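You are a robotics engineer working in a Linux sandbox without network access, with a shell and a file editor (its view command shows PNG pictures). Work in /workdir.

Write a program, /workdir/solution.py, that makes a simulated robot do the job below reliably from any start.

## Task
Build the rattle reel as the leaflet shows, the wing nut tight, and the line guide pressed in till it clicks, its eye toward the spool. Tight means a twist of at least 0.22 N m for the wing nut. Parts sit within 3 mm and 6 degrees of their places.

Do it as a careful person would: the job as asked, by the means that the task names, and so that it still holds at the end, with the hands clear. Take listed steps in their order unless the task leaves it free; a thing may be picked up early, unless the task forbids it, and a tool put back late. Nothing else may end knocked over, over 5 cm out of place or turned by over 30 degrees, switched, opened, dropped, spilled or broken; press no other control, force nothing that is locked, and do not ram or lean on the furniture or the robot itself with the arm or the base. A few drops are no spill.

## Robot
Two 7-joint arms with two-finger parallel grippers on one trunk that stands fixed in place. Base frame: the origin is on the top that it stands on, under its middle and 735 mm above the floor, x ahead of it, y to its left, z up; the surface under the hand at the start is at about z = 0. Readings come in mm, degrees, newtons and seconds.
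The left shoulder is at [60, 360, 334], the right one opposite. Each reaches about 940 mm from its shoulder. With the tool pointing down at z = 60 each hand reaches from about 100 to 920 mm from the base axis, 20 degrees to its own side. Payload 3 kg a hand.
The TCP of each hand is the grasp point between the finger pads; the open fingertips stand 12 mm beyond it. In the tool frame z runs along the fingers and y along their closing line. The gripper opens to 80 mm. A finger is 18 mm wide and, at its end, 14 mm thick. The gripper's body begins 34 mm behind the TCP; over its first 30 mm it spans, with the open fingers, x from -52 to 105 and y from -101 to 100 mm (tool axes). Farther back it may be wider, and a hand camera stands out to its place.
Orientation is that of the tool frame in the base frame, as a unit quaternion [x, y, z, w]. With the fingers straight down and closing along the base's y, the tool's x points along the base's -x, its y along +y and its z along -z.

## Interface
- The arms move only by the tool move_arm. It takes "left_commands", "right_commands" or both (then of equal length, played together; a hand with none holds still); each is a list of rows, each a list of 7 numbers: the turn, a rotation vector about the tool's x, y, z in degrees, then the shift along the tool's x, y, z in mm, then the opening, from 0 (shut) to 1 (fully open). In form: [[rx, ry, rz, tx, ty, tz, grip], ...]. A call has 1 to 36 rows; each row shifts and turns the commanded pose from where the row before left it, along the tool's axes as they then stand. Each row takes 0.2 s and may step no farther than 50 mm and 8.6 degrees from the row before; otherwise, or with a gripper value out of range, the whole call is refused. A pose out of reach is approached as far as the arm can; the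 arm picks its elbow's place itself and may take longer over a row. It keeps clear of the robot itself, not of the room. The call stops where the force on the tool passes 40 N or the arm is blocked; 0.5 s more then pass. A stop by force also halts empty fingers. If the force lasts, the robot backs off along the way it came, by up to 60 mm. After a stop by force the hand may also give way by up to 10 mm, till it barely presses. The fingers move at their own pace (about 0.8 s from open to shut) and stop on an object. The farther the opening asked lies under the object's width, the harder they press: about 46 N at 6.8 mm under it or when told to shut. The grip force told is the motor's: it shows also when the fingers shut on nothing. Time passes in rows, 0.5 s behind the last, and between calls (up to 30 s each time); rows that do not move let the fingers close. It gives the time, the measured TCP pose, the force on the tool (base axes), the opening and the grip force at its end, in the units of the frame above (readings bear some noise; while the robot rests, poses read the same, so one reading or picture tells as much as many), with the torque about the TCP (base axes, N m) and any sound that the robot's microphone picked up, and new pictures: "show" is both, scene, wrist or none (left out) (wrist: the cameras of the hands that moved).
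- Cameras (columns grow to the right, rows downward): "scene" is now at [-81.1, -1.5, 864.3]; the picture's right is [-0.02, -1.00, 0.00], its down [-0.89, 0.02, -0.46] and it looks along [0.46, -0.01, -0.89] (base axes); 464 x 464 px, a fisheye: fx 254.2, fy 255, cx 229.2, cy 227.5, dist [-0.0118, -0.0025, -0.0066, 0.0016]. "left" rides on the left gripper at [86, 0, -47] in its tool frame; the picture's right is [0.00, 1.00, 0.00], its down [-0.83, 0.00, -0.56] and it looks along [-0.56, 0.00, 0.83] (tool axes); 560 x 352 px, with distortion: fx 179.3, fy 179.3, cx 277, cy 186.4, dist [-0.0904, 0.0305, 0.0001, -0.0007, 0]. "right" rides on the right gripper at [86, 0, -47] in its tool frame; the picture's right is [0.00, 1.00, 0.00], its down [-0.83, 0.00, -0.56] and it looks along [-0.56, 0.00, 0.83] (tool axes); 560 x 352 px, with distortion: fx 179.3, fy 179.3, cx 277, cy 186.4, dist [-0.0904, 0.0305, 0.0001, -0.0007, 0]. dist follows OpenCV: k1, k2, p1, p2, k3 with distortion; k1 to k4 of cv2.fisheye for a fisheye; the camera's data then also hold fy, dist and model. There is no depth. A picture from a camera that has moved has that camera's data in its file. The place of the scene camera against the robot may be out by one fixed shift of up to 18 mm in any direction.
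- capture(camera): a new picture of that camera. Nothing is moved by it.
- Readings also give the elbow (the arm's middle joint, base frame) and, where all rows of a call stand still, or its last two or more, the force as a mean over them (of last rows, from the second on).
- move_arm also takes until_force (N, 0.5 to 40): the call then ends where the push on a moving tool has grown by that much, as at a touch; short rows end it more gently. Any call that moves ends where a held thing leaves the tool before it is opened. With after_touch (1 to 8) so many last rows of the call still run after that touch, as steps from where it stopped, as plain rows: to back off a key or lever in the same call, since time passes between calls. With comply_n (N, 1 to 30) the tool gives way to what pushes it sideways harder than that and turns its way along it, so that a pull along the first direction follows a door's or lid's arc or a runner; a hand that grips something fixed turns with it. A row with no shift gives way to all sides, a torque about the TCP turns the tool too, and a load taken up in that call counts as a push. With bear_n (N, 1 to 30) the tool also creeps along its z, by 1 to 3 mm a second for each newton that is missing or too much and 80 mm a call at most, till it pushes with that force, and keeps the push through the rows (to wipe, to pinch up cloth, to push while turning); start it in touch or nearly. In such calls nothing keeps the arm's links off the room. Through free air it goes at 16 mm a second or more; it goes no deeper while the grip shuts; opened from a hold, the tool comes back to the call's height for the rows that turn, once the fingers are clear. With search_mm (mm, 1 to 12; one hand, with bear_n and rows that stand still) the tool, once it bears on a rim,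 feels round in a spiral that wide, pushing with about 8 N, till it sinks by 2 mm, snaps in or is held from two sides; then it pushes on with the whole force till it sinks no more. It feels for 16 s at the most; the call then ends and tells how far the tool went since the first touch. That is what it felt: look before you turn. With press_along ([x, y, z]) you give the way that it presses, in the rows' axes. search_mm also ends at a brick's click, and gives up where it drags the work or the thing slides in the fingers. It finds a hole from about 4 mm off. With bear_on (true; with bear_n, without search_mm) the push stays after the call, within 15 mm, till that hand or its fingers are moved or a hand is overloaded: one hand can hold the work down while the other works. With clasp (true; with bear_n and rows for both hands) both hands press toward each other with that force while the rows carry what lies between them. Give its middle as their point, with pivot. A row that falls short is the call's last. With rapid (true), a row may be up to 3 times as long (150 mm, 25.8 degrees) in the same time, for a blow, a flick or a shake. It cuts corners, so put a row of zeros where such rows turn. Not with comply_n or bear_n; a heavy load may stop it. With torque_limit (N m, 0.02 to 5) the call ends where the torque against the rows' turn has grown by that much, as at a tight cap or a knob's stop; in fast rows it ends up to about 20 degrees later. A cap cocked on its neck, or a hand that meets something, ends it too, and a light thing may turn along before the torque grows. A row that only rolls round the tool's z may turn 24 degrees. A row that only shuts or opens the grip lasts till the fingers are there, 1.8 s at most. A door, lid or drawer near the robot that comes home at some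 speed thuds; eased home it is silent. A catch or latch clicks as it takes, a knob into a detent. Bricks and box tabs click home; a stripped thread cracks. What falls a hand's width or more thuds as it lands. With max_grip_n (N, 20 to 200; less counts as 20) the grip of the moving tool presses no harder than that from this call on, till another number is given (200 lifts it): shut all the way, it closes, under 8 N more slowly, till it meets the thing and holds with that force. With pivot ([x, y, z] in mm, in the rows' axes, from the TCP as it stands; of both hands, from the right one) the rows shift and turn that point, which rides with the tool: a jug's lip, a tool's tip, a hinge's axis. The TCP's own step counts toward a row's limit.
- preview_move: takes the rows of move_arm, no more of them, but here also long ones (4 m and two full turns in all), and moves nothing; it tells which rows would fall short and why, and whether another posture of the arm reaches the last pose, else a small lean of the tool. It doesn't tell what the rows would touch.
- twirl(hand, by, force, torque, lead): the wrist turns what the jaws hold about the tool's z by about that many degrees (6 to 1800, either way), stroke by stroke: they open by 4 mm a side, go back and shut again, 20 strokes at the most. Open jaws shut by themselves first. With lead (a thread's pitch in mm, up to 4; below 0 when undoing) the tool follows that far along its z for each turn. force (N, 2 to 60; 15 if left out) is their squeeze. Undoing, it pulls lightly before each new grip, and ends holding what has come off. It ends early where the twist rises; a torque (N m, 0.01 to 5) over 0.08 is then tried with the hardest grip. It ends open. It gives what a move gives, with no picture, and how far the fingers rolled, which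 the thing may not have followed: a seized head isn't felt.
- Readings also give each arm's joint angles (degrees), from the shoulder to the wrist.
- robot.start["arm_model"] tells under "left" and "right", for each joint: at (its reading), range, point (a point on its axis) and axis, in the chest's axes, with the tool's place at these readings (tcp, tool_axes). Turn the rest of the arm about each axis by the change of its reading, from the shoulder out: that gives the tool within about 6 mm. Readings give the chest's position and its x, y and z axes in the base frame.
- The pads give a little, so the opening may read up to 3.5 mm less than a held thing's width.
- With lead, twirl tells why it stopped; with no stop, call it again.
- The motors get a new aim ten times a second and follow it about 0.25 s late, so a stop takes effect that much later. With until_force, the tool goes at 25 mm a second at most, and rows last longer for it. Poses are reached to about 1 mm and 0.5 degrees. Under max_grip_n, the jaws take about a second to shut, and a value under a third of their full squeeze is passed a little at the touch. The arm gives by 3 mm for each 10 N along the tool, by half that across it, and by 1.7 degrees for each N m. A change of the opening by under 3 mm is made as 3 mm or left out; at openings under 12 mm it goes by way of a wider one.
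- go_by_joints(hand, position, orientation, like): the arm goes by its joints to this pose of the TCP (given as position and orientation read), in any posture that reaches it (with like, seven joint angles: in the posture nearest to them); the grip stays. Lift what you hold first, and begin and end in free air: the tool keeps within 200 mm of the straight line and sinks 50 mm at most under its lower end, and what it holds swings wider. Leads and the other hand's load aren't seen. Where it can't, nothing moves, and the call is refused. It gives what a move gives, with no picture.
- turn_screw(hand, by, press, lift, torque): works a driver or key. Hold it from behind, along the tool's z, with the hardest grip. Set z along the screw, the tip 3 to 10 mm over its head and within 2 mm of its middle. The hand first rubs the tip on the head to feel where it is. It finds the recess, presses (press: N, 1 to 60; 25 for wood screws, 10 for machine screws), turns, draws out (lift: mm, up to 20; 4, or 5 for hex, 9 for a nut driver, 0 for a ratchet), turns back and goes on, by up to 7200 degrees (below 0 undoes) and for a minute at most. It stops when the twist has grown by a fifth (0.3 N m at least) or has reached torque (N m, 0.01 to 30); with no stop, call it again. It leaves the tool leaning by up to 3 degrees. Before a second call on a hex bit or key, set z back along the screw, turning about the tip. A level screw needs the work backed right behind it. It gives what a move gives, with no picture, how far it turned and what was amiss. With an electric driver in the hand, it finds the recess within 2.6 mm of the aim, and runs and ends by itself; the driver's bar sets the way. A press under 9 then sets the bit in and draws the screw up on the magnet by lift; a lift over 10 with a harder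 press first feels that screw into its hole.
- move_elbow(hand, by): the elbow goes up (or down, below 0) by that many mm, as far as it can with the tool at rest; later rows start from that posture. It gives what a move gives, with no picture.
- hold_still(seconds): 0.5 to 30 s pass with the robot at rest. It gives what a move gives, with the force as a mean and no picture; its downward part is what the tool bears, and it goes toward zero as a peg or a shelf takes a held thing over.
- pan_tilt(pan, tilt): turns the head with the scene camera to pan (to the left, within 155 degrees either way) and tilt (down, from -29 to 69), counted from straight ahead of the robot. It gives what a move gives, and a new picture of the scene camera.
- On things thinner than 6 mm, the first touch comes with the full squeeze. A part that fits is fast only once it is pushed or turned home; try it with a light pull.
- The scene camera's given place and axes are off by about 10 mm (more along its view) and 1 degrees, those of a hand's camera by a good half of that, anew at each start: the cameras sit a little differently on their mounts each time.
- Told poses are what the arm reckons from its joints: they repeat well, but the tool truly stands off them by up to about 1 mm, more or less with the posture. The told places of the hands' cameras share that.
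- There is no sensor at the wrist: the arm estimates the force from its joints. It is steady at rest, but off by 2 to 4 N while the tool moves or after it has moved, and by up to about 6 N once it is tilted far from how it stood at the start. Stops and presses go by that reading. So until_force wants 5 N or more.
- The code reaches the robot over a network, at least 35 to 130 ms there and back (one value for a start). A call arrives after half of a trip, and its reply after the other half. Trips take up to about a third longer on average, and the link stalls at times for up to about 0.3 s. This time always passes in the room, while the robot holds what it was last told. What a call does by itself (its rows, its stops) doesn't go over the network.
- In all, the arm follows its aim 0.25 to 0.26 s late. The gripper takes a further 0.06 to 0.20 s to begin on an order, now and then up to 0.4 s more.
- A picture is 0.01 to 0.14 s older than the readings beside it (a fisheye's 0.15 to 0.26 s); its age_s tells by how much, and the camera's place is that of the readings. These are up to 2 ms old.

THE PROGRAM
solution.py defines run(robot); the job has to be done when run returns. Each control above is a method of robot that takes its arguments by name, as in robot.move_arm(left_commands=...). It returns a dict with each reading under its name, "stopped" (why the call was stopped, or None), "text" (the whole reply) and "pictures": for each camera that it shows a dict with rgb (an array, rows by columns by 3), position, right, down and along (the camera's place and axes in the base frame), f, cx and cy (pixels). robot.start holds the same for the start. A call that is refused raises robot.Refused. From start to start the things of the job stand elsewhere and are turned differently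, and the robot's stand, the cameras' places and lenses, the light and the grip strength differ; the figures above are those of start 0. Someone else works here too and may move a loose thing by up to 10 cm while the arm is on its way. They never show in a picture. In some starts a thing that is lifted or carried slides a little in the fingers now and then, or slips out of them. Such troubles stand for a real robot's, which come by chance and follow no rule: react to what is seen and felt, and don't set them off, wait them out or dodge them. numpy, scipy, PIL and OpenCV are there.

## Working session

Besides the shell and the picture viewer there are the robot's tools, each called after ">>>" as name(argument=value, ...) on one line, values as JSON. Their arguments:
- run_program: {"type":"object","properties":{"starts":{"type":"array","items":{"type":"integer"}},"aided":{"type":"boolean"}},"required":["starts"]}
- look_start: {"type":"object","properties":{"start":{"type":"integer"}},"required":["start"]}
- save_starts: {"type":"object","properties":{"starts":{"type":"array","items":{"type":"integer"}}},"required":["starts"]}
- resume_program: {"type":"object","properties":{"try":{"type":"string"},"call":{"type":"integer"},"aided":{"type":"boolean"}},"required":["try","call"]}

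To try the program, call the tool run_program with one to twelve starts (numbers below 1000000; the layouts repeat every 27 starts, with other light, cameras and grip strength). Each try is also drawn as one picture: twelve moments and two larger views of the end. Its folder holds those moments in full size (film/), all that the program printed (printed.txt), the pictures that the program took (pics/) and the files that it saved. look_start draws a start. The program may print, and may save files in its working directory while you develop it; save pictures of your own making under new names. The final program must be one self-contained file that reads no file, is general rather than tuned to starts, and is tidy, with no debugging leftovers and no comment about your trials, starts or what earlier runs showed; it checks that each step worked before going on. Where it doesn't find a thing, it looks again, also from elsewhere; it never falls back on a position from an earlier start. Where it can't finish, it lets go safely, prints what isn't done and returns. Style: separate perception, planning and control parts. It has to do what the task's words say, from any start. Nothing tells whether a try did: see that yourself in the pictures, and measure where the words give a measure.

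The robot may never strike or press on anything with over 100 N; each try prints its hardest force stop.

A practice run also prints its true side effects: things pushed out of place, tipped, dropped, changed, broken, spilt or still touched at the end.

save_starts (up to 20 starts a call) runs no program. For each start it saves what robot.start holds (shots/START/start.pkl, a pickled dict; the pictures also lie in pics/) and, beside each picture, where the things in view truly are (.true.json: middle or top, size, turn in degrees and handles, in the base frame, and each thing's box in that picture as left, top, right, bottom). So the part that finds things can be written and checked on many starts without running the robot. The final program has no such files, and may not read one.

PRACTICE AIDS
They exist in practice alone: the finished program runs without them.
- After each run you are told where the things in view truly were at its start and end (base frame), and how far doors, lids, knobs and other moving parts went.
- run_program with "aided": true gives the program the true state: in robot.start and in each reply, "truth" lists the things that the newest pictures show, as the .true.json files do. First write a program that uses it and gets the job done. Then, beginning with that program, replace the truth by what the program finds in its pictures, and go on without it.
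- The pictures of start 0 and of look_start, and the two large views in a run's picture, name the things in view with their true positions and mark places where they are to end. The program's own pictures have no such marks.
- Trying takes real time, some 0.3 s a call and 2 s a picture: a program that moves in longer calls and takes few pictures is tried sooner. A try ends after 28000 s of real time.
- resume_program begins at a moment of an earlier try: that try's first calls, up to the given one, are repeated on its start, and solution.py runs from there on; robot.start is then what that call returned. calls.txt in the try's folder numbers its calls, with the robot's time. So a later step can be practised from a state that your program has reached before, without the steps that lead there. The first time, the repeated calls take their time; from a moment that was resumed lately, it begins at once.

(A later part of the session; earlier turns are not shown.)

```bash
cd /workdir; cat src/e_plan.py
```

```text
# ======================================================================================
# Planning: room, reach and routes
# ======================================================================================

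class Relief:
    """The height of all that stands on the table, on a 1 mm grid, grown sideways by some margins."""

    MARGINS = (1, 3, 6, 12)
    CORNER, CELLS = np.array([-250.0, -950.0]), np.array([1350, 1600])

    def __init__(self, bodies):
        hulls = [body.pose(hull) for body in bodies for hull in body.shape.hulls]
        hulls.sort(key=lambda hull: hull[:, 2].max())
        levels = [np.zeros(self.CELLS[::-1], np.float32) for _ in self.MARGINS]
        for hull in hulls:
            outline = cv2.convexHull(np.rint((hull[:, :2] - self.CORNER) * 8).astype(np.int32))
            top = max(float(hull[:, 2].max()), 0.0)
            for margin, level in zip(self.MARGINS, levels):
                cv2.fillConvexPoly(level, outline, top, cv2.LINE_8, 3)
                if margin > 1:
                    cv2.polylines(level, [outline], True, top, 2 * margin - 1, cv2.LINE_8, 3)
        self.levels = np.array(levels).reshape(len(levels), -1)

    def rise(self, points, margins=slice(None)):
        """How far a cloud of points (or each of many) must rise to be clear, for each margin; below 0: room to spare."""
        col, row = (np.clip(points[..., k] - self.CORNER[k] + 0.5, 0, self.CELLS[k] - 1).astype(int) for k in (0, 1))
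        return (self.levels[margins].take(row * self.CELLS[0] + col, -1) - points[..., 2]).max(-1)


@functools.lru_cache(maxsize=None)
def palm_points():
    """Points on the hand behind the fingers, with some room to spare."""
    shape = Shape().solid_box((-22, -103, -62), (22, 103, -32)).solid_box((-32, -103, -104), (32, 103, -62))
    shape.solid_box((-56, -19, -90), (-22, 19, -43.5))
    shape.solid_box((-35, -12, -8), (35, 12, 8), Pose([55, 0, -80.5], turn(EY, -21)))
    shape.solid_box((-16, -17, -16), (16, 17, 17), Pose([92.4, 0, -67], turn(EY, -34)))
    points = np.vstack([shape.skin(6.0), Shape().solid_cylinder(52, -180, -104).skin(14.0)])
    return points[shape.distance(points + 2 * EZ) > -1.5]


@functools.lru_cache(maxsize=64)
def finger_points(opening, shut):
    """Points on all that the fingers sweep from the opening to where they shut."""
    shape = Shape()
    for side in (-1, 1):
        inner, outer = side * shut / 2, side * opening / 2
        shape.solid_box((-9, inner, -6.5), (9, outer + side * 14.5, FINGERTIP))
        shape.solid_box((-10.5, inner + side * 8, -14), (10.5, outer + side * 21, -6.5))
        shape.solid_box((-10.5, inner + side * 12, -34), (10.5, outer + side * 26.5, -14))
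    return shape.skin(3.0)


class Chain:
    """An arm's joints: in what posture it holds a pose of the tool, and how hard that is."""

    BOWL = np.array([turn(toward(a), tip) @ -EZ for tip, step in ((0, 360), (30, 60), (60, 36), (90, 30))
                     for a in range(0, 360, step)])
    # Spots on the hand, and how far the robot keeps the wrist and each of them from its own axes.
    SPOTS = np.array([(0, 0, -240), (0, 80, -50), (0, -80, -50), (90, 0, -67), (0, 0, 0)])
    FROM_OTHER_ARM = (225, 192, 130, 130, 122, 120)
    FROM_MAST = (140, 125, 90, 90, 85, 95)

    def __init__(self, start, hand):
        model = start["arm_model"][hand]
        chest = Pose(start["chest position"], np.array(start["chest axes"]).T)
        self.rest, self.limits = np.array(model["at"], float), np.array(model["range"], float).T
        self.points, self.axes = chest(model["point"]), np.array(model["axis"]) @ chest.R.T
        self.tool = chest @ Pose(model["tcp"], np.array(model["tool_axes"]).T)
        self.shoulder = self.points[0]
        self.roll_sense = -np.sign(self.axes[6] @ self.tool.axis)

    def forward(self, joints):
        """Points and axes of the joints, and places and axes of the tool, for rows of joint angles."""
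        R, t = np.tile(np.eye(3), (len(joints), 1, 1)), np.zeros((len(joints), 3))
        points, axes = [], []
        for k in range(7):
            points.append(R @ self.points[k] + t)
            axes.append(R @ self.axes[k])
            spin = Rotation.from_rotvec(axes[k] * (joints[:, [k]] - self.rest[k]), degrees=True).as_matrix()
            R, t = spin @ R, points[k] + np.einsum("nij,nj->ni", spin, t - points[k])
        return np.stack(points, 1), np.stack(axes, 1), R @ self.tool.p + t, R @ self.tool.R

    def postures(self, poses):
        """Joint angles for the poses with the elbow up, and a strain that is infinite out of reach."""
        p, R = np.array([pose.p for pose in poses]), np.array([pose.R for pose in poses])
        joints = np.tile([0.0, 15.0, 0.0, 120.0, 0.0, 45.0, 0.0], (len(poses), 1))
        bearing = np.array([self.bearing(pose) - self.bearing(self.tool) for pose in poses])
        twist = np.array([twist_of(pose.R) - twist_of(self.tool.R) for pose in poses])
        joints[:, 0] = self.rest[0] + self.axes[0, 2] * bearing
        joints[:, 6] = self.rest[6] + self.roll_sense * (twist - bearing)
        for _ in range(25):
            points, axes, at, facing = self.forward(joints)
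            miss = np.c_[p - at, 300 * Rotation.from_matrix(R @ facing.transpose(0, 2, 1)).as_rotvec()]
            J = np.concatenate([np.cross(axes, at[:, None] - points), 300 * axes], 2) * [[1], [1], [0], *[[1]] * 4]
            pull = np.linalg.solve(J.transpose(0, 2, 1) @ J + 150 * np.eye(6), miss[:, :, None])
            joints += np.clip(np.degrees(J @ pull)[:, :, 0], -20, 20)
            joints[:, 3] = joints[:, 3].clip(30, 185)
        middle = self.limits.mean(0)
        joints[:, 6] = middle[6] + wrap(joints[:, 6] - middle[6])
        room = np.minimum(joints - self.limits[0], self.limits[1] - joints)
        room[:, 3] = np.minimum(room[:, 3] + 1, joints[:, 3] - 38)
        strain = 1.5 * (np.maximum(1 - room / [20, 20, 20, 14, 60, 20, 60], 0) ** 2).sum(1)
        spots = np.concatenate([points[:, [5]], p[:, None] + np.einsum("nij,kj->nki", R, self.SPOTS)], 1)
        for centre, needs in ((self.shoulder * [1, -1, 0], self.FROM_OTHER_ARM), (0 * EZ, self.FROM_MAST)):
            gaps = np.linalg.norm((spots - centre)[:, :, :2], axis=2)
            strain += (np.maximum(needs - gaps + 12, 0).max(1) / 16) ** 2
        return joints, np.where((np.linalg.norm(miss, axis=1) < 3) & (room.min(1) > 2), strain, np.inf)

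    def bearing(self, pose):
        return heading_of(pose([0, 0, -210]) - self.shoulder)

    def link_points(self, joints, swivels=(0,)):
        """For each posture, points on the underside of the wrist and the forearm, swivelled about the tool's axis."""
        points, axes, _, _ = self.forward(joints)
        wrist, flange, up, across = points[:, 5], points[:, 6], self.roll_sense * axes[:, 4], axes[:, 5]
        head = flange + axes[:, 6] * ((wrist - flange) * axes[:, 6]).sum(1, keepdims=True)
        balls = [(head, 60), (wrist + 220 * up, 60), (wrist + 290 * up, 60), (points[:, 3], 70)]
        for swivel in swivels:
            spin = Rotation.from_rotvec(swivel * axes[:, 6], degrees=True)
            balls += [(head + spin.apply(wrist - head + along * up - aside * across), 54)
                      for along, aside in ((0, -5), (0, 40), (0, 85), (70, 80), (140, 55))]
        return np.concatenate([centre[:, None] + r * self.BOWL for centre, r in balls], 1)

    def link_cost(self, joints, relief):
        """What it costs that the links are near to things; the arm picks its swivel itself."""
        upright_rise, any_rise = (relief.rise(self.link_points(joints, swivels), -1) for swivels in ((0,), (-50, -25, 25, 50)))
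        return np.where(upright_rise > -5, np.inf, 7 * np.clip(any_rise / 15 + 0.7, 0, 1))


def twist_of(R):
    """The heading of a tool, once it is swung back to point straight down."""
    return heading_of(turn_between(R[:, 2], -EZ) @ -R[:, 0])


def sweep(chain, start, goal, roll):
    """Poses from start to goal, turning the way round in which the last joint rolls by about roll."""
    wanted = chain.roll_sense * roll + chain.bearing(goal) - chain.bearing(start)
    first = twist_of(start.R)
    twist = wanted + wrap(twist_of(goal.R) - first - wanted)
    swings = [Rotation.from_matrix(turn_between(-EZ, pose.axis)).as_rotvec() for pose in (start, goal)]
    count = 1 + int(max(np.linalg.norm(goal.p - start.p) / 42, abs(twist) / 7.5,
                        np.degrees(np.linalg.norm(swings[1] - swings[0])) / 7.5))
    return [Pose(start.p + t * (goal.p - start.p),
                 Rotation.from_rotvec((1 - t) * swings[0] + t * swings[1]).as_matrix() @ tool_down(first + t * twist))
            for t in np.arange(1, count + 1) / count]


def routes(chain, joints, start, goal, cloud, relief, floor, hubs):
    """Ways from start to goal that go up, across and down, clear of everything; the shortest first.

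    None of them folds the elbow to its end: the arm gets round that by postures which it can't leave.
    """
    first_fold = chain.postures([start])[0][0, 3]
    for hub in [None, *hubs]:
        stops = [goal]
        if hub is not None:
            halfway = sweep(chain, start, goal, chain.postures([goal])[0][0, 6] - joints[6])
            stops.insert(0, Pose([*hub[:2], max(start.p[2], goal.p[2])], tool_down(twist_of(halfway[len(halfway) // 2].R))))
        way, roll = [start], joints[6]
        for stop, posture in zip(stops, chain.postures(stops)[0]):
            way += sweep(chain, way[-1], stop, posture[6] - roll)
            roll = posture[6]
        links, points = chain.link_points(chain.postures(way)[0], (-50, 0, 50)), np.array([pose(cloud) for pose in way])
        rises = [relief.rise(points, -1) + 10, floor - points[:, :, 2].min(1), relief.rise(links, -1) + 15]
        heights = maximum_filter1d([pose.p[2] for pose in way] + np.max(rises, 0), 3)
        ends = np.linspace(max(start.p[2], heights[0]), max(goal.p[2], heights[-1]), len(way))
        level = np.maximum(ends, np.minimum(np.maximum.accumulate(heights), np.maximum.accumulate(heights[::-1])[::-1]))
        way = [Pose([*pose.p[:2], z], pose.R) for pose, z in zip(way, level)] + [goal]
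        if level.max() < 460 and chain.postures(way)[0][:, 3].max() < max(chain.limits[1, 3], first_fold + 1):
            yield way


# ======================================================================================
# Planning: grips
# ======================================================================================

class Hold(NamedTuple):
    """Where a part is pinched to be fitted."""

    width: float            # between the pads
    height: float           # of the pinch on the part's axis
    depth: float            # of the pinch along the fingers, from the TCP
    first: float = 0.0      # a heading of the tool, in the part's frame, that it can be pinched from
    period: int = 15        # of these headings
    shallow: float = 2.0    # by how much the pinch may be nearer to the fingertips


# The hubs of the halves have facets, and turn in the fingers unless they are pinched on two of them.
HOLDS = {
    "spacer": Hold(24, 7, 7),
    "bushing": Hold(12.5, 60, 4),
    "red half": Hold(22, 38.5, 6, 7.5),
    "bell": Hold(14, 10.5, 7),
    "rung": Hold(9.9, 45, 6),
    "cream half": Hold(26, 20, 6.5, 7.5),
    "washer": Hold(26, 1.5, 7.5, shallow=4.3),
    "wing nut": Hold(17.8, 5.8, 8, 0, 180),
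    "guide": Hold(12.6, 33, 5),
}
# Other pinches, the best first: the spot, the width, and the axis of the part along which the fingers close.
PINCHES = {
    "spacer": [((0, 0, 6), 24, 0), ((0, 0, 6), 12, 2)],
    "bushing": [((0, 0, z), 12.5, 0) for z in (48, 34, 60, 14)],
    "bell": [((0, 0, 9), 15, 0), ((0, 0, 5), 16, 0), ((0, 0, 8.9), 17.8, 2)],
    "rung": [((0, 0, z), 9.9, 0) for z in (36, 26, 45, 10)],
    "wing nut": [((0, 0, 14.1), 40.7, 0), ((0, 0, 5.8), 17.8, 1), ((14, 0, 14.5), 3.8, 1), ((-14, 0, 14.5), 3.8, 1)],
    "guide": [((0, 0, z), 12.6, closing) for z in (33, 22) for closing in (0, 1)],
}
LEANS = (0, 10, -10, 20, -20, 31, -31, 43, -43, 54, -54, 66, -66)
ROOM_TO_TAKE, ROOM_TO_LEAVE = 14.0, 8.0
EASY_ENOUGH, TOO_HARD = 8.0, 28.0
SPOOL_ROOM = 122.0


class Grip(NamedTuple):
    """The tool and the middle of the pinch, in the frame of the part that is held."""

    pose: Pose
    pinch: np.ndarray
    width: float
    cost: float = 0.0


class Goal(NamedTuple):
    """The poses in which a part may be put down, each with a cost."""

    seats: list
    costs: list
    fall: float = 0.0       # how far above the seat it may be let go
    fall_cost: float = 0.1  # for each mm of that


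class Transfer(NamedTuple):
    """One way to take a part to its goal."""

    hand: str
    grip: Grip
    seat: Pose
    fall: float
    cost: float


@functools.lru_cache(maxsize=None)
def fitting_grips(name):
    """All grips by the part's hold in which only the pads touch it."""
    hold, grips = HOLDS[name], []
    hand = np.vstack([finger_points(hold.width + ROOM_TO_TAKE, hold.width + 3.6), palm_points()])
    for lean, side, shallow in itertools.product(LEANS, (0, 2.5, -2.5, 4.5, -4.5, 6, -6), (0, hold.shallow)):
        clear = {}
        for heading in np.arange(hold.first, 360, hold.period):
            R = tool_down(heading, lean)
            pose = Pose(hold.height * EZ - R @ [side, 0, hold.depth + shallow], R)
            alike = heading % PERIODS.get(name, hold.period)
            if alike not in clear:
                clear[alike] = SHAPES[name].distance(pose(hand)).min() > 1.45
            if clear[alike]:
                grips.append(Grip(pose, hold.height * EZ, hold.width, abs(lean) / 25 + (side / 4) ** 2 + 0.3 * shallow))
    return grips


def rough_grips(part, ground):
    """Grips of a part as it lies, as deep as the ground lets the fingers go: enough to shift it or stand it up."""
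    grips = []
    for rank, (spot, width, closing) in enumerate(PINCHES.get(part.name, ())):
        across, pinch = part.pose.R[:, closing], part.pose(spot)
        hand = np.vstack([finger_points(width + ROOM_TO_TAKE, width + 5), palm_points()])
        for way, lean, side in itertools.product((90, -90), LEANS[:9], (0, 3, -3, 4.5, -4.5, 6, -6)):
            R = tool_down(heading_of(across) + way, lean)
            below = pinch[2] - ground - 1.0 - (9 * abs(R[2, 0]) + side * R[2, 0])
            depth = max(FINGERTIP + below / R[2, 2], 4.0)
            tool = Pose(pinch - R @ [side, 0, depth], R)
            if abs(across[2]) < 0.4 and depth < 9.7 and part.distance(tool(hand)).min() > 1.0:
                cost = 2 + 0.7 * rank + abs(lean) / 40 + (side / 5) ** 2 + max(depth - 6.5, 0) ** 2 / 1.5
                grips.append(Grip(part.pose.inverse() @ tool, np.array(spot, float), width, cost))
    return grips


def room_cost(relief, tool, fingers, fall, fall_cost):
    """What it costs to have the hand so near to things, and how far it is best raised for that."""
    if tool.axis[2] > -0.38 or abs(tool.R[2, 1]) > 0.45:
        return np.inf, 0.0
    rise = np.maximum(relief.rise(tool(fingers))[:3, None] + 0.9, relief.rise(tool(palm_points()))[1:] + 0.5).clip(0)
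    cost = np.where(rise <= fall, np.add.outer([1.5, 0.3, 0.0], [1.0, 0.25, 0.0]) + fall_cost * rise, np.inf)
    return cost.min() + 4 * abs(tool.R[2, 1]), rise.ravel()[cost.argmin()]


def efforts(grips, frames, arms, relief, room, fall=0.0, fall_cost=0.0):
    """For each grip on a part in each frame: the tool's axes, each arm's cost, and the fall."""
    tools = [frame @ grip.pose for grip in grips for frame in frames]
    axes = np.array([tool.R.ravel() for tool in tools])
    widths = np.repeat([grip.width for grip in grips], len(frames))

    def groups(*columns):
        return np.unique(np.rint(np.c_[columns] + 0.123), axis=0, return_index=True, return_inverse=True)[1:]

    firsts, group = groups(20 * axes, [3 * tool.p for tool in tools], widths)
    near, falls = np.array([room_cost(relief, tools[k], finger_points(widths[k] + room, widths[k]), fall, fall_cost)
                            for k in firsts])[group.ravel()].T
    costs, usable = np.tile(near, (len(arms), 1)), np.flatnonzero(np.isfinite(near))
    if len(usable):
        firsts, group = groups(20 * axes[usable], [frames[k % len(frames)].p for k in usable])
        poses = [tools[k].shifted(height * EZ) for height in (0, 90) for k in usable[firsts]]
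        for cost, arm in zip(costs, arms):
            joints, strain = arm.chain.postures(poses)
            ease = (2 * strain + np.abs(joints[:, 6] - arm.joints[6]) / 500).reshape(2, -1).max(0)
            cost[usable] += (ease + arm.chain.link_cost(joints[:len(firsts)], relief))[group.ravel()]
    shape = (len(grips), len(frames))
    return axes.reshape(*shape, 9), costs.reshape(-1, *shape), falls.reshape(shape)


class Choices:
    """The ways to take a part to a goal, ranked by the room for the hand and the ease of the arm."""

    def __init__(self, part, goal, scene, arms, grips, most=None, held=False):
        """most limits the grips that are tried at the goal; held says that the part is in the hand already."""
        self.part, self.goal, self.arms = part, goal, arms
        relief = Relief(scene.solids(without=part))
        self.pick_axes, picks, _ = efforts(grips, [part.pose], arms, relief, ROOM_TO_TAKE)
        picks = picks[:, :, 0] + np.add.outer([0.6 * arm.parked for arm in arms], [grip.cost for grip in grips])
        picks = np.zeros_like(picks) if held else picks
        kept = np.argsort(picks.min(0))[:max((picks.min(0) < TOO_HARD).sum(), 1)]
        if most:
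            kinds = np.c_[8 * self.pick_axes[kept, 0], [grips[k].width / 10 for k in kept]]
            firsts = np.unique(np.rint(kinds), axis=0, return_index=True)[1]
            kept = kept[np.sort(firsts)][:most]
        self.grips, self.picks, self.pick_axes = [grips[k] for k in kept], picks[:, kept], self.pick_axes[kept, 0]
        self.place_axes, self.places, self.falls = efforts(self.grips, goal.seats, arms, relief, ROOM_TO_LEAVE,
                                                           goal.fall, goal.fall_cost)
        self.places += goal.costs

    def best(self):
        total = self.picks[:, :, None] + self.places
        a, g, s = np.unravel_index(total.argmin(), total.shape)
        if total[a, g, s] < TOO_HARD:
            return Transfer(self.arms[a].hand, self.grips[g], self.goal.seats[s], self.falls[g, s], total[a, g, s])
        return None

    def reject(self, transfer, placing):
        """Rules out the pick or the placing of this transfer, and makes those like it dearer."""
        frame, axes, costs = ((transfer.seat, self.place_axes, self.places) if placing else
                              (self.part.pose, self.pick_axes, self.picks))
        gaps = np.degrees(np.linalg.norm(axes - (frame.R @ transfer.grip.pose.R).ravel(), axis=-1)) / np.sqrt(2)
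        costs[[arm.hand for arm in self.arms].index(transfer.hand)] += np.where(gaps < 3, np.inf, 3 * np.exp(-(gaps / 40) ** 2))

    def avoid(self, seat):
        """Makes this seat, and those like it, dearer."""
        for k, other in enumerate(self.goal.seats):
            gap = np.linalg.norm(other.p - seat.p) / 40 + np.linalg.norm(other.R - seat.R)
            self.places[:, :, k] += np.inf if other is seat else 2 * np.exp(-gap ** 2)


def free_spots(part, scene, arms, count):
    """Level places on the board or the bracket with room round them, within easy reach of both arms."""
    relief = Relief(scene.solids(without=part))
    spots = scene.board.pose(grid(120, 10, (2 * EX, EY)))
    spots[:, 2] = scene.ground(spots)
    foot = np.hypot(*part.shape.corners[:, :2].T).max()
    round_about = np.array([r * toward(a) for r in np.linspace(0, 1, 6) for a in range(0, 360, 20)])
    spots = np.array([spot for spot in spots
                      if np.linalg.norm(spot - part.middle) > 40 and spot[2] < 40
                      and np.linalg.norm((spot - scene.axle)[:2]) > SPOOL_ROOM
                      and np.ptp(scene.ground(spot + 0.9 * foot * round_about)) < 1
                      and relief.rise(spot + (part.shape.radius + 12) * round_about)[2] < 1]).reshape(-1, 3)
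    if not len(spots):
        return []
    costs = np.array([max(relief.rise(spot + 110 * round_about)[0] - 35, 0) / 60 for spot in spots])
    for other in scene.loose:
        costs += 0.5 * (other is not part) * (np.linalg.norm(spots - other.middle, axis=1) < 55 + other.shape.radius)
    for arm in arms:
        poses = [Pose(spot + 70 * EZ, tool_down(heading_of(spot - arm.chain.shoulder))) for spot in spots]
        costs += np.minimum(arm.chain.postures(poses)[1], 3)
    chosen = []
    for spot in spots[np.argsort(costs)]:
        if len(chosen) < count and all(np.linalg.norm(spot - other) > 55 for other in chosen):
            chosen.append(spot)
    return chosen


def goal_aside(part, scene, arms):
    """Places to put a part down for a new grip: on its foot, or tipped so little that it drops onto it."""
    tilts, fall = {0: 0.0}, 3.0
    if part.pose.tilt > 45:
        tilts = {0: 0.0, round(part.pose.tilt): 6.0}
        if part.shape.middle[2] < 12:
            tilts, fall = {12: 0.0, 26: 0.7, round(part.pose.tilt): 6.0}, 36.0
    spots = free_spots(part, scene, arms, 5)
    stances = [(turn(EZ, yaw) @ turn(EX, tilt), tilts[tilt]) for tilt in tilts for yaw in range(0, 360, 30)]
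    return Goal([resting(part.shape, spot, R) for spot in spots for R, _ in stances],
                [0.15 * k + cost for k in range(len(spots)) for _, cost in stances], fall, fall_cost=0.1)


def hard_to_take(part, scene, arms):
    """Whether a hand will have trouble with the part where it lies, once the spool stands on the axle."""
    spool = Body(Shape().solid_cylinder(DISC_RADIUS, 0, AXLE_TOP), Pose(scene.axle))
    relief = Relief([spool, *(body for body in scene.solids(without=part) if body.name != "red half")])
    grips = fitting_grips(part.name)
    costs = efforts(grips, [part.pose], arms, relief, ROOM_TO_TAKE)[1][:, :, 0] + [grip.cost for grip in grips]
    return part.pose.tilt > 45 or costs.min() > 4.0


def choices_aside(part, scene, arms):
    """The ways to put a loose part aside, by any grip; None if there is no room."""
    goal = goal_aside(part, scene, arms)
    grips = fitting_grips(part.name) + rough_grips(part, scene.ground(part.middle[None])[0])
    return Choices(part, goal, scene, arms, grips, most=40) if goal.seats else None


def plan(part, goal, scene, arms, detours=2, shortcut=True):
    """Choices that take the part to the goal, or else aside to where it can be taken from; or None."""
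    direct = Choices(part, goal, scene, arms, fitting_grips(part.name))
    best = direct.best() if shortcut else None
    if not detours or best and best.cost < EASY_ENOUGH:
        return direct if best else None
    aside, start = choices_aside(part, scene, arms), part.pose
    if aside:
        for _ in range(6):
            transfer = aside.best()
            if transfer is None or best and transfer.cost > best.cost - 2:
                break
            lying = transfer.seat.tilt > 45
            foot = [*transfer.seat.p[:2], part.at(transfer.seat).lowest]
            part.pose = transfer.seat if lying else upright(foot, transfer.seat.yaw)
            onward = plan(part, goal, scene, arms, detours - 1 if lying else 0)
            part.pose = start
            if onward:
                return aside
            aside.avoid(transfer.seat)
    return direct if best else None


def screwing_poses(nut, arms):
    """Arms and poses of their tools square on the nut, the easiest first."""
    hold = HOLDS["wing nut"]
    poses = [Pose(nut.pose.p + (hold.height + hold.depth) * EZ, tool_down(nut.pose.yaw + side)) for side in (0, 180)]
    ranked = [(strain + abs(joints[6] - arm.chain.limits[:, 6].mean() - 40 * arm.chain.roll_sense) / 50, arm, pose)
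              for arm in arms for pose, joints, strain in zip(poses, *arm.chain.postures(poses))]
    return [(arm, pose) for cost, arm, pose in sorted(ranked, key=lambda item: item[0]) if cost < TOO_HARD]


def viewpoints(place, arms, relief, heights=(70, 130), leans=(-35, -15, 10), ahead=0):
    """Arms and poses of their tools for a look at the place, the easiest first."""
    poses = [Pose(place + height * EZ + ahead * toward(heading), tool_down(heading, lean))
             for height in heights for heading in range(0, 360, 30) for lean in leans]
    poses = [pose for pose in poses
             if max(relief.rise(pose(points), -1) for points in (palm_points(), finger_points(40, 40))) < -8]
    ranked = [(strain + 0.5 * arm.parked + pose.p[2] / 200 + abs(joints[6] - arm.joints[6]) / 400, arm, pose)
              for arm in arms if poses for pose, joints, strain in zip(poses, *arm.chain.postures(poses))]
    return [(arm, pose) for cost, arm, pose in sorted(ranked, key=lambda item: item[0]) if cost < 5]
```

>>> resume_program(try="037_start23", call=290, aided=true)

```text
start 23: the program ran to its end; ended at 529 s after 43 calls; force stops 0; side effects: reel cover is still touched; picture: runs/038_start23/film.png
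truly, at the start (base frame, mm): spool spacer middle [386.0, -335.0, 18.0], turned 121.0 degrees; spool bushing middle [377.0, -111.0, 47.0], turned -45.0 degrees; red spool half middle [222.0, -291.0, 31.0], turned -129.0 degrees; cream spool half middle [238.0, 26.0, 24.0], turned -45.0 degrees; reel bell middle [454.0, -187.0, 21.0], turned -29.0 degrees; reel bell middle [373.0, -178.0, 21.0], turned 53.0 degrees; reel bell middle [494.0, -334.0, 21.0], turned 146.0 degrees; spool rung middle [451.0, -249.0, 42.0], turned -45.0 degrees; spool rung middle [487.0, -284.0, 42.0], turned -45.0 degrees; spool rung middle [522.0, -320.0, 42.0], turned -45.0 degrees; spool rung middle [490.0, -210.0, 42.0], turned -45.0 degrees; spool rung middle [525.0, -245.0, 42.0], turned -45.0 degrees; spool rung middle [561.0, -281.0, 42.0], turned -45.0 degrees; drag washer middle [419.0, -153.0, 22.0], turned -45.0 degrees; wing nut middle [577.0, -328.0, 13.0], turned 108.0 degrees; line guide middle [430.0, -411.0, 49.0], turned -45.0 degrees
truly, at the end (base frame, mm): red spool half middle [303.0, -216.0, 65.0], turned -40.0 degrees; cream spool half middle [303.0, -216.0, 111.0], turned -43.0 degrees; spool rung middle [267.0, -228.0, 73.0], turned -9.0 degrees; spool rung middle [274.0, -191.0, 73.0], turned -59.0 degrees; wing nut middle [292.0, -56.0, 22.0], turned 61.0 degrees; line guide middle [430.0, -411.0, 49.0], turned -45.0 degrees; reel bracket middle [287.0, -199.0, 70.0], turned -45.0 degrees; reel parts board middle [320.0, -168.0, 18.0], turned -45.0 degrees; reel leaflet middle [498.0, 27.0, 133.0], turned -43.0 degrees
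seat [ 303.6 -216.7   86.9] 19.272374365693295
low 311 [ 303.3 -216.3  125.8] [0.1 1.2 0.1] [-3.2 -0.3  1.3] [('red poo', [303.0, -216.0, 65.0], -41.0, 0), ('crea sp', [303.0, -216.0, 111.0], -40.0, 1)] yaw 19.3
low 314 [ 303.5 -216.4  125.8] [-0.7  1.1  1.2] [-1.6 -2.3 -0.1] [('red poo', [303.0, -216.0, 65.0], -41.0, 0), ('crea sp', [303.0, -216.0, 111.0], -38.0, 1)] yaw 21.3
low 317 [ 303.1 -216.9  125.7] [-0.5  0.1 -0.8] [-0.7  0.3  0.5] [('red poo', [303.0, -216.0, 65.0], -41.0, 0), ('crea sp', [303.0, -217.0, 111.0], -42.0, 1)] yaw 17.4
low 320 [ 303.5 -216.9  126. ] [-1.1  0.  -0.8] [-0.7  0.3  0.3] [('red poo', [303.0, -216.0, 65.0], -41.0, 1), ('crea sp', [303.0, -217.0, 111.0], -36.0, 1)] yaw 23.1
low 323 [ 303.5 -215.8  125.5] [-0.9 -0.7 -1.2] [-0.1 -1.1  1.6] [('red poo', [303.0, -216.0, 65.0], -40.0, 0), ('crea sp', [303.0, -216.0, 111.0], -43.0, 1)] yaw 15.4
up 325 [ 303.3 -215.4  133.2] [-0.6  1.1 -3. ] [-1.7 -0.4 -0.4] [('red poo', [303.0, -216.0, 65.0], -40.0, 0), ('crea sp', [303.0, -216.0, 118.0], -43.0, 1)] yaw 15.4
up 327 [ 303.  -216.   141.5] [-1.1  2.1 -3.1] [-3.1 -1.1 -2.6] [('red poo', [303.0, -216.0, 65.0], -40.0, 0), ('crea sp', [303.0, -216.0, 127.0], -43.0, 1)] yaw 15.4
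up 329 [ 303.  -216.   149.5] [-0.8  1.7 -2.8] [-3.5 -2.6 -0.1] [('red poo', [303.0, -216.0, 65.0], -40.0, 0), ('crea sp', [303.0, -216.0, 135.0], -43.0, 1)] yaw 15.4
up 331 [ 302.8 -215.9  157.9] [-0.6  0.9 -2.2] [-2.9 -1.3 -0.9] [('red poo', [303.0, -216.0, 65.0], -40.0, 0), ('crea sp', [303.0, -216.0, 143.0], -43.0, 1)] yaw 15.4
low 333 [ 303.4 -216.   125.7] [-0.9  1.5 -1.2] [-2.3  0.2  0.5] [('red poo', [303.0, -216.0, 65.0], -40.0, 0), ('crea sp', [303.0, -216.0, 111.0], -43.0, 1)] yaw 15.4
FAIL at 12 call 333 ame == "cream half")   File "solution.py", line 2298, in _i     raise Stuck('done %s' % r) <run_path>.Stuck: done False
```

View /workdir/runs/038_start23/film.png

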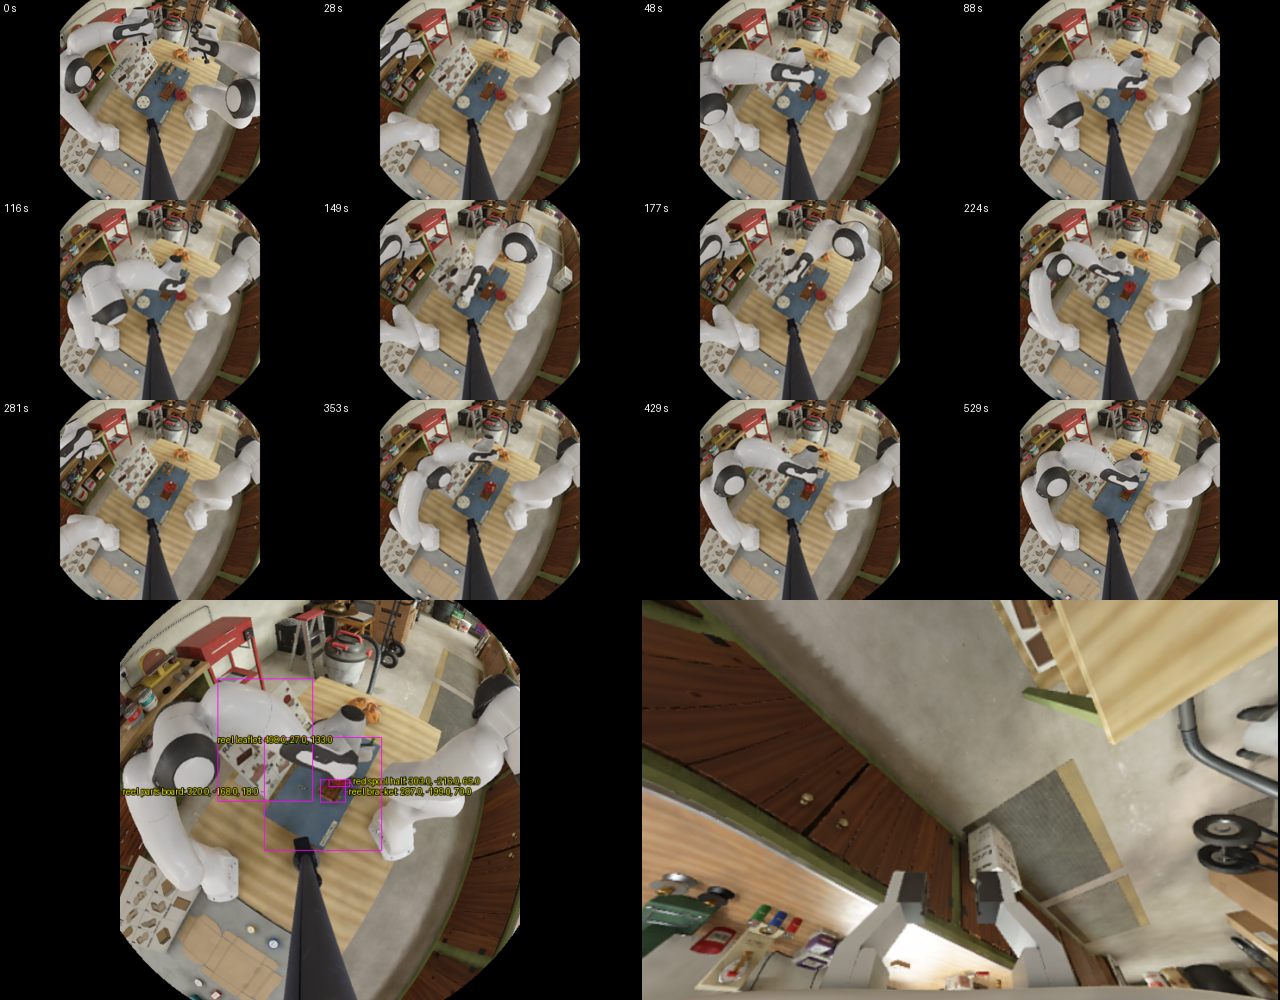

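```bash
cd /workdir; ls runs/038_start23 runs/038_start23/pics runs/038_start23/film; cat runs/038_start23/printed.txt | cut -c1-250; cat dev/x_dbg.py; cat dev/rec.py; cat dev/off.py
```

```text
runs/038_start23:
calls.txt
data.pkl
film
film.png
log.txt
pics
printed.txt
solution.py

runs/038_start23/film:
00_0s.png
01_28s.png
02_48s.png
03_88s.png
04_116s.png
05_149s.png
06_177s.png
07_224s.png
08_281s.png
09_353s.png
10_429s.png
11_529s.png

runs/038_start23/pics:
329_left.json
329_left.png
332_left.json
332_left.png
336_left.json
336_left.png
340_left.json
340_left.png
347_left.json
347_left.png
351_left.json
351_left.png
355_left.json
355_left.png
358_left.json
358_left.png
361_left.json
361_left.png
364_left.json
364_left.png
366_left.json
366_left.png
368_left.json
368_left.png
370_left.json
370_left.png
372_left.json
372_left.png
374_left.json
374_left.png
seat [ 303.6 -216.7   86.9] 19.272374365693295
low 311 [ 303.3 -216.3  125.8] [0.1 1.2 0.1] [-3.2 -0.3  1.3] [('red poo', [303.0, -216.0, 65.0], -41.0, 0), ('crea sp', [303.0, -216.0, 111.0], -40.0, 1)] yaw 19.3
low 314 [ 303.5 -216.4  125.8] [-0.7  1.1  1.2] [-1.6 -2.3 -0.1] [('red poo', [303.0, -216.0, 65.0], -41.0, 0), ('crea sp', [303.0, -216.0, 111.0], -38.0, 1)] yaw 21.3
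low 317 [ 303.1 -216.9  125.7] [-0.5  0.1 -0.8] [-0.7  0.3  0.5] [('red poo', [303.0, -216.0, 65.0], -41.0, 0), ('crea sp', [303.0, -217.0, 111.0], -42.0, 1)] yaw 17.4
low 320 [ 303.5 -216.9  126. ] [-1.1  0.  -0.8] [-0.7  0.3  0.3] [('red poo', [303.0, -216.0, 65.0], -41.0, 1), ('crea sp', [303.0, -217.0, 111.0], -36.0, 1)] yaw 23.1
low 323 [ 303.5 -215.8  125.5] [-0.9 -0.7 -1.2] [-0.1 -1.1  1.6] [('red poo', [303.0, -216.0, 65.0], -40.0, 0), ('crea sp', [303.0, -216.0, 111.0], -43.0, 1)] yaw 15.4
up 325 [ 303.3 -215.4  133.2] [-0.6  1.1 -3. ] [-1.7 -0.4 -0.4] [('red poo', [303.0, -216.0, 65.0], -40.0, 0), ('crea sp', [303.0, -216.0, 118.0], -43.0, 1)] yaw 15.4
up 327 [ 303.  -216.   141.5] [-1.1  2.1 -3.1] [-3.1 -1.1 -2.6] [('red poo', [303.0, -216.0, 65.0], -40.0, 0), ('crea sp', [303.0, -216.0, 127.0], -43.0, 1)] yaw 15.4
up 329 [ 303.  -216.   149.5] [-0.8  1.7 -2.8] [-3.5 -2.6 -0.1] [('red poo', [303.0, -216.0, 65.0], -40.0, 0), ('crea sp', [303.0, -216.0, 135.0], -43.0, 1)] yaw 15.4
up 331 [ 302.8 -215.9  157.9] [-0.6  0.9 -2.2] [-2.9 -1.3 -0.9] [('red poo', [303.0, -216.0, 65.0], -40.0, 0), ('crea sp', [303.0, -216.0, 143.0], -43.0, 1)] yaw 15.4
low 333 [ 303.4 -216.   125.7] [-0.9  1.5 -1.2] [-2.3  0.2  0.5] [('red poo', [303.0, -216.0, 65.0], -40.0, 0), ('crea sp', [303.0, -216.0, 111.0], -43.0, 1)] yaw 15.4
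FAIL at 12 call 333 ame == "cream half")   File "solution.py", line 2298, in _i     raise Stuck('done %s' % r) <run_path>.Stuck: done False 


# ---- development driver
import traceback, base64, zlib
np.set_printoptions(precision=1, suppress=True, linewidth=170)
VIEWS = []; LOG = open('log.txt', 'w'); _print = print
def log(*a, **k): _print(*a, file=LOG, flush=True, **k)
SAID = Counter()
def print(*a, **k):
    SAID[str(a)] += 1; log(*a, **k)
    if SAID[str(a)] < 3: _print(*a, **k)
def truth_near(robot, name, p):
    c = [t for t in (robot.truth or []) if NAMES.get(t['name']) == name and np.linalg.norm(np.array(t['centre']) - p) < 25]
    return min(c, key=lambda t: np.linalg.norm(np.array(t['centre']) - p)) if c else None
def hook(cls, name, after=None, before=None):
    f = getattr(cls, name)
    def g(self, *a, **k):
        b = before(self, *a, **k) if before else None
        r = f(self, *a, **k)
        if after: after(self, r, b, *a, **k)
        return r
    setattr(cls, name, g)
def _look(arm, v, b): VIEWS.append((v, pack(v, hand=arm.hand, n=arm.robot.n, truth=arm.robot.truth, held=None if arm.held is None else (arm.held.name, arm.held.pose.p, arm.held.pose.R))))
def _flush():
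    for i, x in enumerate(VIEWS):
        if isinstance(x, tuple): x[1]['drift'] = x[0].drift; x[1]['mount'] = (x[0].mount.error.p, x[0].mount.error.R); x[1]['board_colour'] = x[0].mount.board_colour; VIEWS[i] = x[1]
hook(Arm, 'look', _look)
def _fetch(B, T, p0, C, headroom):
    if T is None: log(' no transfer'); return
    arm = B.rig.arms[T.hand]; part = C.part
    log(' take%s %s c%.1f lean %d hd %.0f>%.0f fall %.0f agr %.2f moved' % ('' if headroom != 40 else ' ASIDE tilt %.0f>%.0f' % (part.pose.tilt, T.seat.tilt), T.hand[0], T.cost, np.degrees(np.arcsin(-arm.pose.R[2, 0])), twist_of(arm.pose.R), twist_of((T.seat @ T.grip.pose).R), T.fall, B.scene.agreement), part.pose.p - p0, 'w %.1f/%.0f' % (arm.width, T.grip.width))
hook(Builder, 'fetch', _fetch, lambda B, C, *a: C.part.pose.p)
def _align(B, end, h0, arm, step, seat):
    log(' held %.2f end %.1f d' % (B.held_share, end), arm.held.pose(arm.grip.pinch) - h0(arm.grip.pinch), Rotation.from_matrix(arm.held.pose.R @ h0.R.T).as_rotvec(degrees=True), 'off', arm.offset, ('yaw %.1f' % B.scene.fitted('red half').pose.yaw if step.carrier != 'bracket' else ''))
hook(Builder, 'align', _align, lambda B, arm, *a: arm.held.pose)
def _lower(arm, short, b, place, rims=(), end=0):
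    if arm.reply['stopped']: log('  touch', 'holding' if arm.held else 'empty', arm.pose.p - place.p, 'F', arm.force)
hook(Arm, 'lower', _lower)
_so = Arm.set_opening
def _set(arm, o, **k):
    _so(arm, o, **k)
    if o == 0: arm.closed = arm.width
Arm.set_opening = _set
hook(Arm, 'take', lambda arm, r, b, part, grip: r or log('  missed', arm.hand, getattr(arm, 'closed', None), grip.width, grip.pose.local(grip.pinch), grip.pinch, arm.pose.axis))
def _shows(sc, r, b, view, part):
    t = truth_near(ROBOT, part.name, part.middle)
    log(' seen %s %.2f n%d' % (r, sc.share, sc.count), sc.seen.pose.p - part.pose.p, 'true', t and (np.array(t['centre']) - part.middle, t['yaw'], t['tilt']))
hook(Scene, 'shows', _shows)
def _search(sc, r, b, views, name, *a, **k): log(' search', name, len(views), [(x.middle.round(), round(x.pose.tilt)) for x in r])
hook(Scene, 'search', _search)
hook(Arm, 'unwind', lambda arm, r, b, g: print('  UNWIND', arm.hand, r))
def state(B):
    P = lambda q: (q.p, q.R)
    return dict(fixed=[P(b.pose) for b in (B.scene.board, B.scene.bracket, B.scene.leaflet)], loose=[(b.name, P(b.pose)) for b in B.scene.loose], built=[(b.name, P(b.pose)) for b in B.scene.built],
                arms={h: (P(a.mount.error), a.mount.board_colour, a.offset, a.parked, a.opening) for h, a in B.rig.arms.items()}, model={k: MODEL[k] for k in ('arm_model', 'chest position', 'chest axes')})
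def restore(robot, S):
    robot.start = {**robot.start, **S['model']}
    B = Builder(robot, Pose(*S['fixed'][0])); sc = B.scene; sc.bracket.pose = Pose(*S['fixed'][1]); sc.leaflet.pose = Pose(*S['fixed'][2])
    sc.loose, sc.built = ([Body(SHAPES[n], Pose(*p), n) for n, p in S[k]] for k in ('loose', 'built'))
    B.tight = S.get('tight', False); B.scout.last_seen = S.get('last_seen', {})
    for h, (e, c, o, pk, op) in S['arms'].items():
        a = B.rig.arms[h]; a.mount.error = Pose(*e); a.mount.board_colour = c; a.correct(o); a.parked = pk; a.opening = op
    return B
STATES = {}
def _attempt(B, action, *a):
    if len(B.scene.built) >= globals().get('LAST', 99): raise Stuck('LAST')
    _flush(); k = len(B.scene.built); st = (ROBOT.n, dict(state(B), tight=B.tight, last_seen=dict(B.scout.last_seen))); STATES.setdefault(k, st); STATES['c%d' % ROBOT.n] = st
    log(k, action.__name__, getattr(a[0], 'name', '') if a else '', 'call', ROBOT.n, 't %.0f' % ROBOT.last['time'], 'short', ROBOT.short)
hook(Builder, 'attempt', None, _attempt)
hook(Arm, 'screw_down', lambda arm, r, b, *a: print('  screwed', r[0], round(r[1]), arm.torque[2]))
hook(Arm, 'stroke', lambda arm, r, b, **k: log('  stroke', r[0], round(r[1]), arm.pose.p, arm.force, arm.torque[2], arm.width, arm.joints[[2, 6]]))
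hook(Scene, 'stance_of', lambda sc, r, b, v, rung: log('  stance %.2f %.0f' % (r[0], r[1].pose.tilt), len(v)))
_mv = Arm.move
def _move(arm, poses, *a, **k):
    r = _mv(arm, poses, *a, **k)
    if k.get('until_force', 0) > 8: log('  press', k['until_force'], arm.pose.p, arm.clicked)
    elif not r and 'until_force' not in k: print('  STOP', arm.robot.n, arm.pose.p, (arm.reply['stopped'] or 'reach')[:90])
    return r
Arm.move = _move
def run(robot):
    global MODEL, ROBOT
    ROBOT = robot = Rec(robot); B = None
    try:
        if 'RESUME' in globals():
            first, S = pickle.loads(zlib.decompress(base64.b64decode(RESUME))); B = restore(robot, S); MODEL = robot.start; robot.n = BASE
            experiment(B) if 'experiment' in globals() else B.assemble()
        else:
            MODEL = robot.start; B = Builder(robot, locate_board(robot)); B.build()
        B.withdraw(); print('END call', robot.n, 't %.0f' % robot.last['time'], 'short', robot.short, len(B.undone()))
    except Exception:
        print('FAIL at', B and len(B.scene.built), 'call', robot.n, traceback.format_exc()[-120:].replace('\n', ' ')); log(traceback.format_exc()); log(robot.last['text'][:500])
    _flush(); pickle.dump(dict(views=VIEWS, states=STATES, previews=robot.previews), open('data.pkl', 'wb'))


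# ---- development recorder
import pickle, time as _time
NAMES = {"spool spacer": "spacer", "spool bushing": "bushing", "red spool half": "red half", "cream spool half": "cream half", "reel bell": "bell", "spool rung": "rung", "drag washer": "washer", "wing nut": "wing nut", "line guide": "guide"}
class Rec:
    def __init__(s, robot):
        s._r = robot; s.start = robot.start; s.Refused = robot.Refused; s.n = 0; s.truth = robot.start.get("truth"); s.last = robot.start; s.spent = {}; s.previews = []; s.short = 0
    def __getattr__(s, name):
        f = getattr(s._r, name)
        def call(*a, **k):
            t = _time.time(); r = f(*a, **k); s.n += 1
            key = name + ('+pic' if r.get('pictures') else ''); c = s.spent.setdefault(key, [0, 0.]); c[0] += 1; c[1] += _time.time() - t
            if r.get("truth"): s.truth = r["truth"]
            if name == 'preview_move':
                h = list(k)[0][:-9]; s.previews.append((h, s.last[h + '_position'], s.last[h + '_orientation'], s.last[h + '_joint angles'], list(k.values())[0], r['text'])); s.short += 'fall short' in r['text']
            elif 'time' in r:
                s.last = r
                odd = [l for l in r['text'].split('\n') if l and not l.startswith(('left', 'right', 'time', 'chest', 'head', 'stopped in', 'stops so far'))]
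                if odd: log('  ODD', s.n, odd, [q for q in r if not q.startswith(('left', 'right', 'time', 'chest', 'head', 'stopped', 'text', 'truth', 'pictures'))])
                if 'out of reach' in r['text']: print('  REACH', s.n, r['text'][:200].replace('\n', ' | '))
            return r
        return call
def pack(view, **k):
    return dict(jpg=cv2.imencode('.png', view.rgb)[1], focal=view.focal, centre=view.centre, dist=view.dist, tool=(view.tool.p, view.tool.R), opening=view.opening, **k)
import sys,time; sys.path.insert(0,'dev')
from tools import *
from tools import _A
def builder(run,k):
    d=pickle.load(open(glob.glob('runs/'+run)[0]+'/data.pkl','rb')); sc,arms=loadstate(d,k)
    for h in arms: arms[h].hand=h
    B=Builder.__new__(Builder); B.scene=sc; B.arms=list(arms.values()); B.rig=_A(); B.rig.arms=arms; B.scout=_A(); B.scout.last_seen={}; B.shortcut=True; return B
def show(C,goal,n=4):
    for i in range(n):
        T=C.best()
        if T is None: print('  none'); break
        a,b=C.part.pose@T.grip.pose,T.seat@T.grip.pose
        print('  ','direct' if C.goal is goal else 'aside',T.hand,'c%.1f'%T.cost,'pick hd %.0f'%twist_of(a.R),a.axis,'place',b.p.round(),'hd %.0f'%twist_of(b.R),b.axis,'tilt %.0f'%T.seat.tilt); C.reject(T,False)
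```

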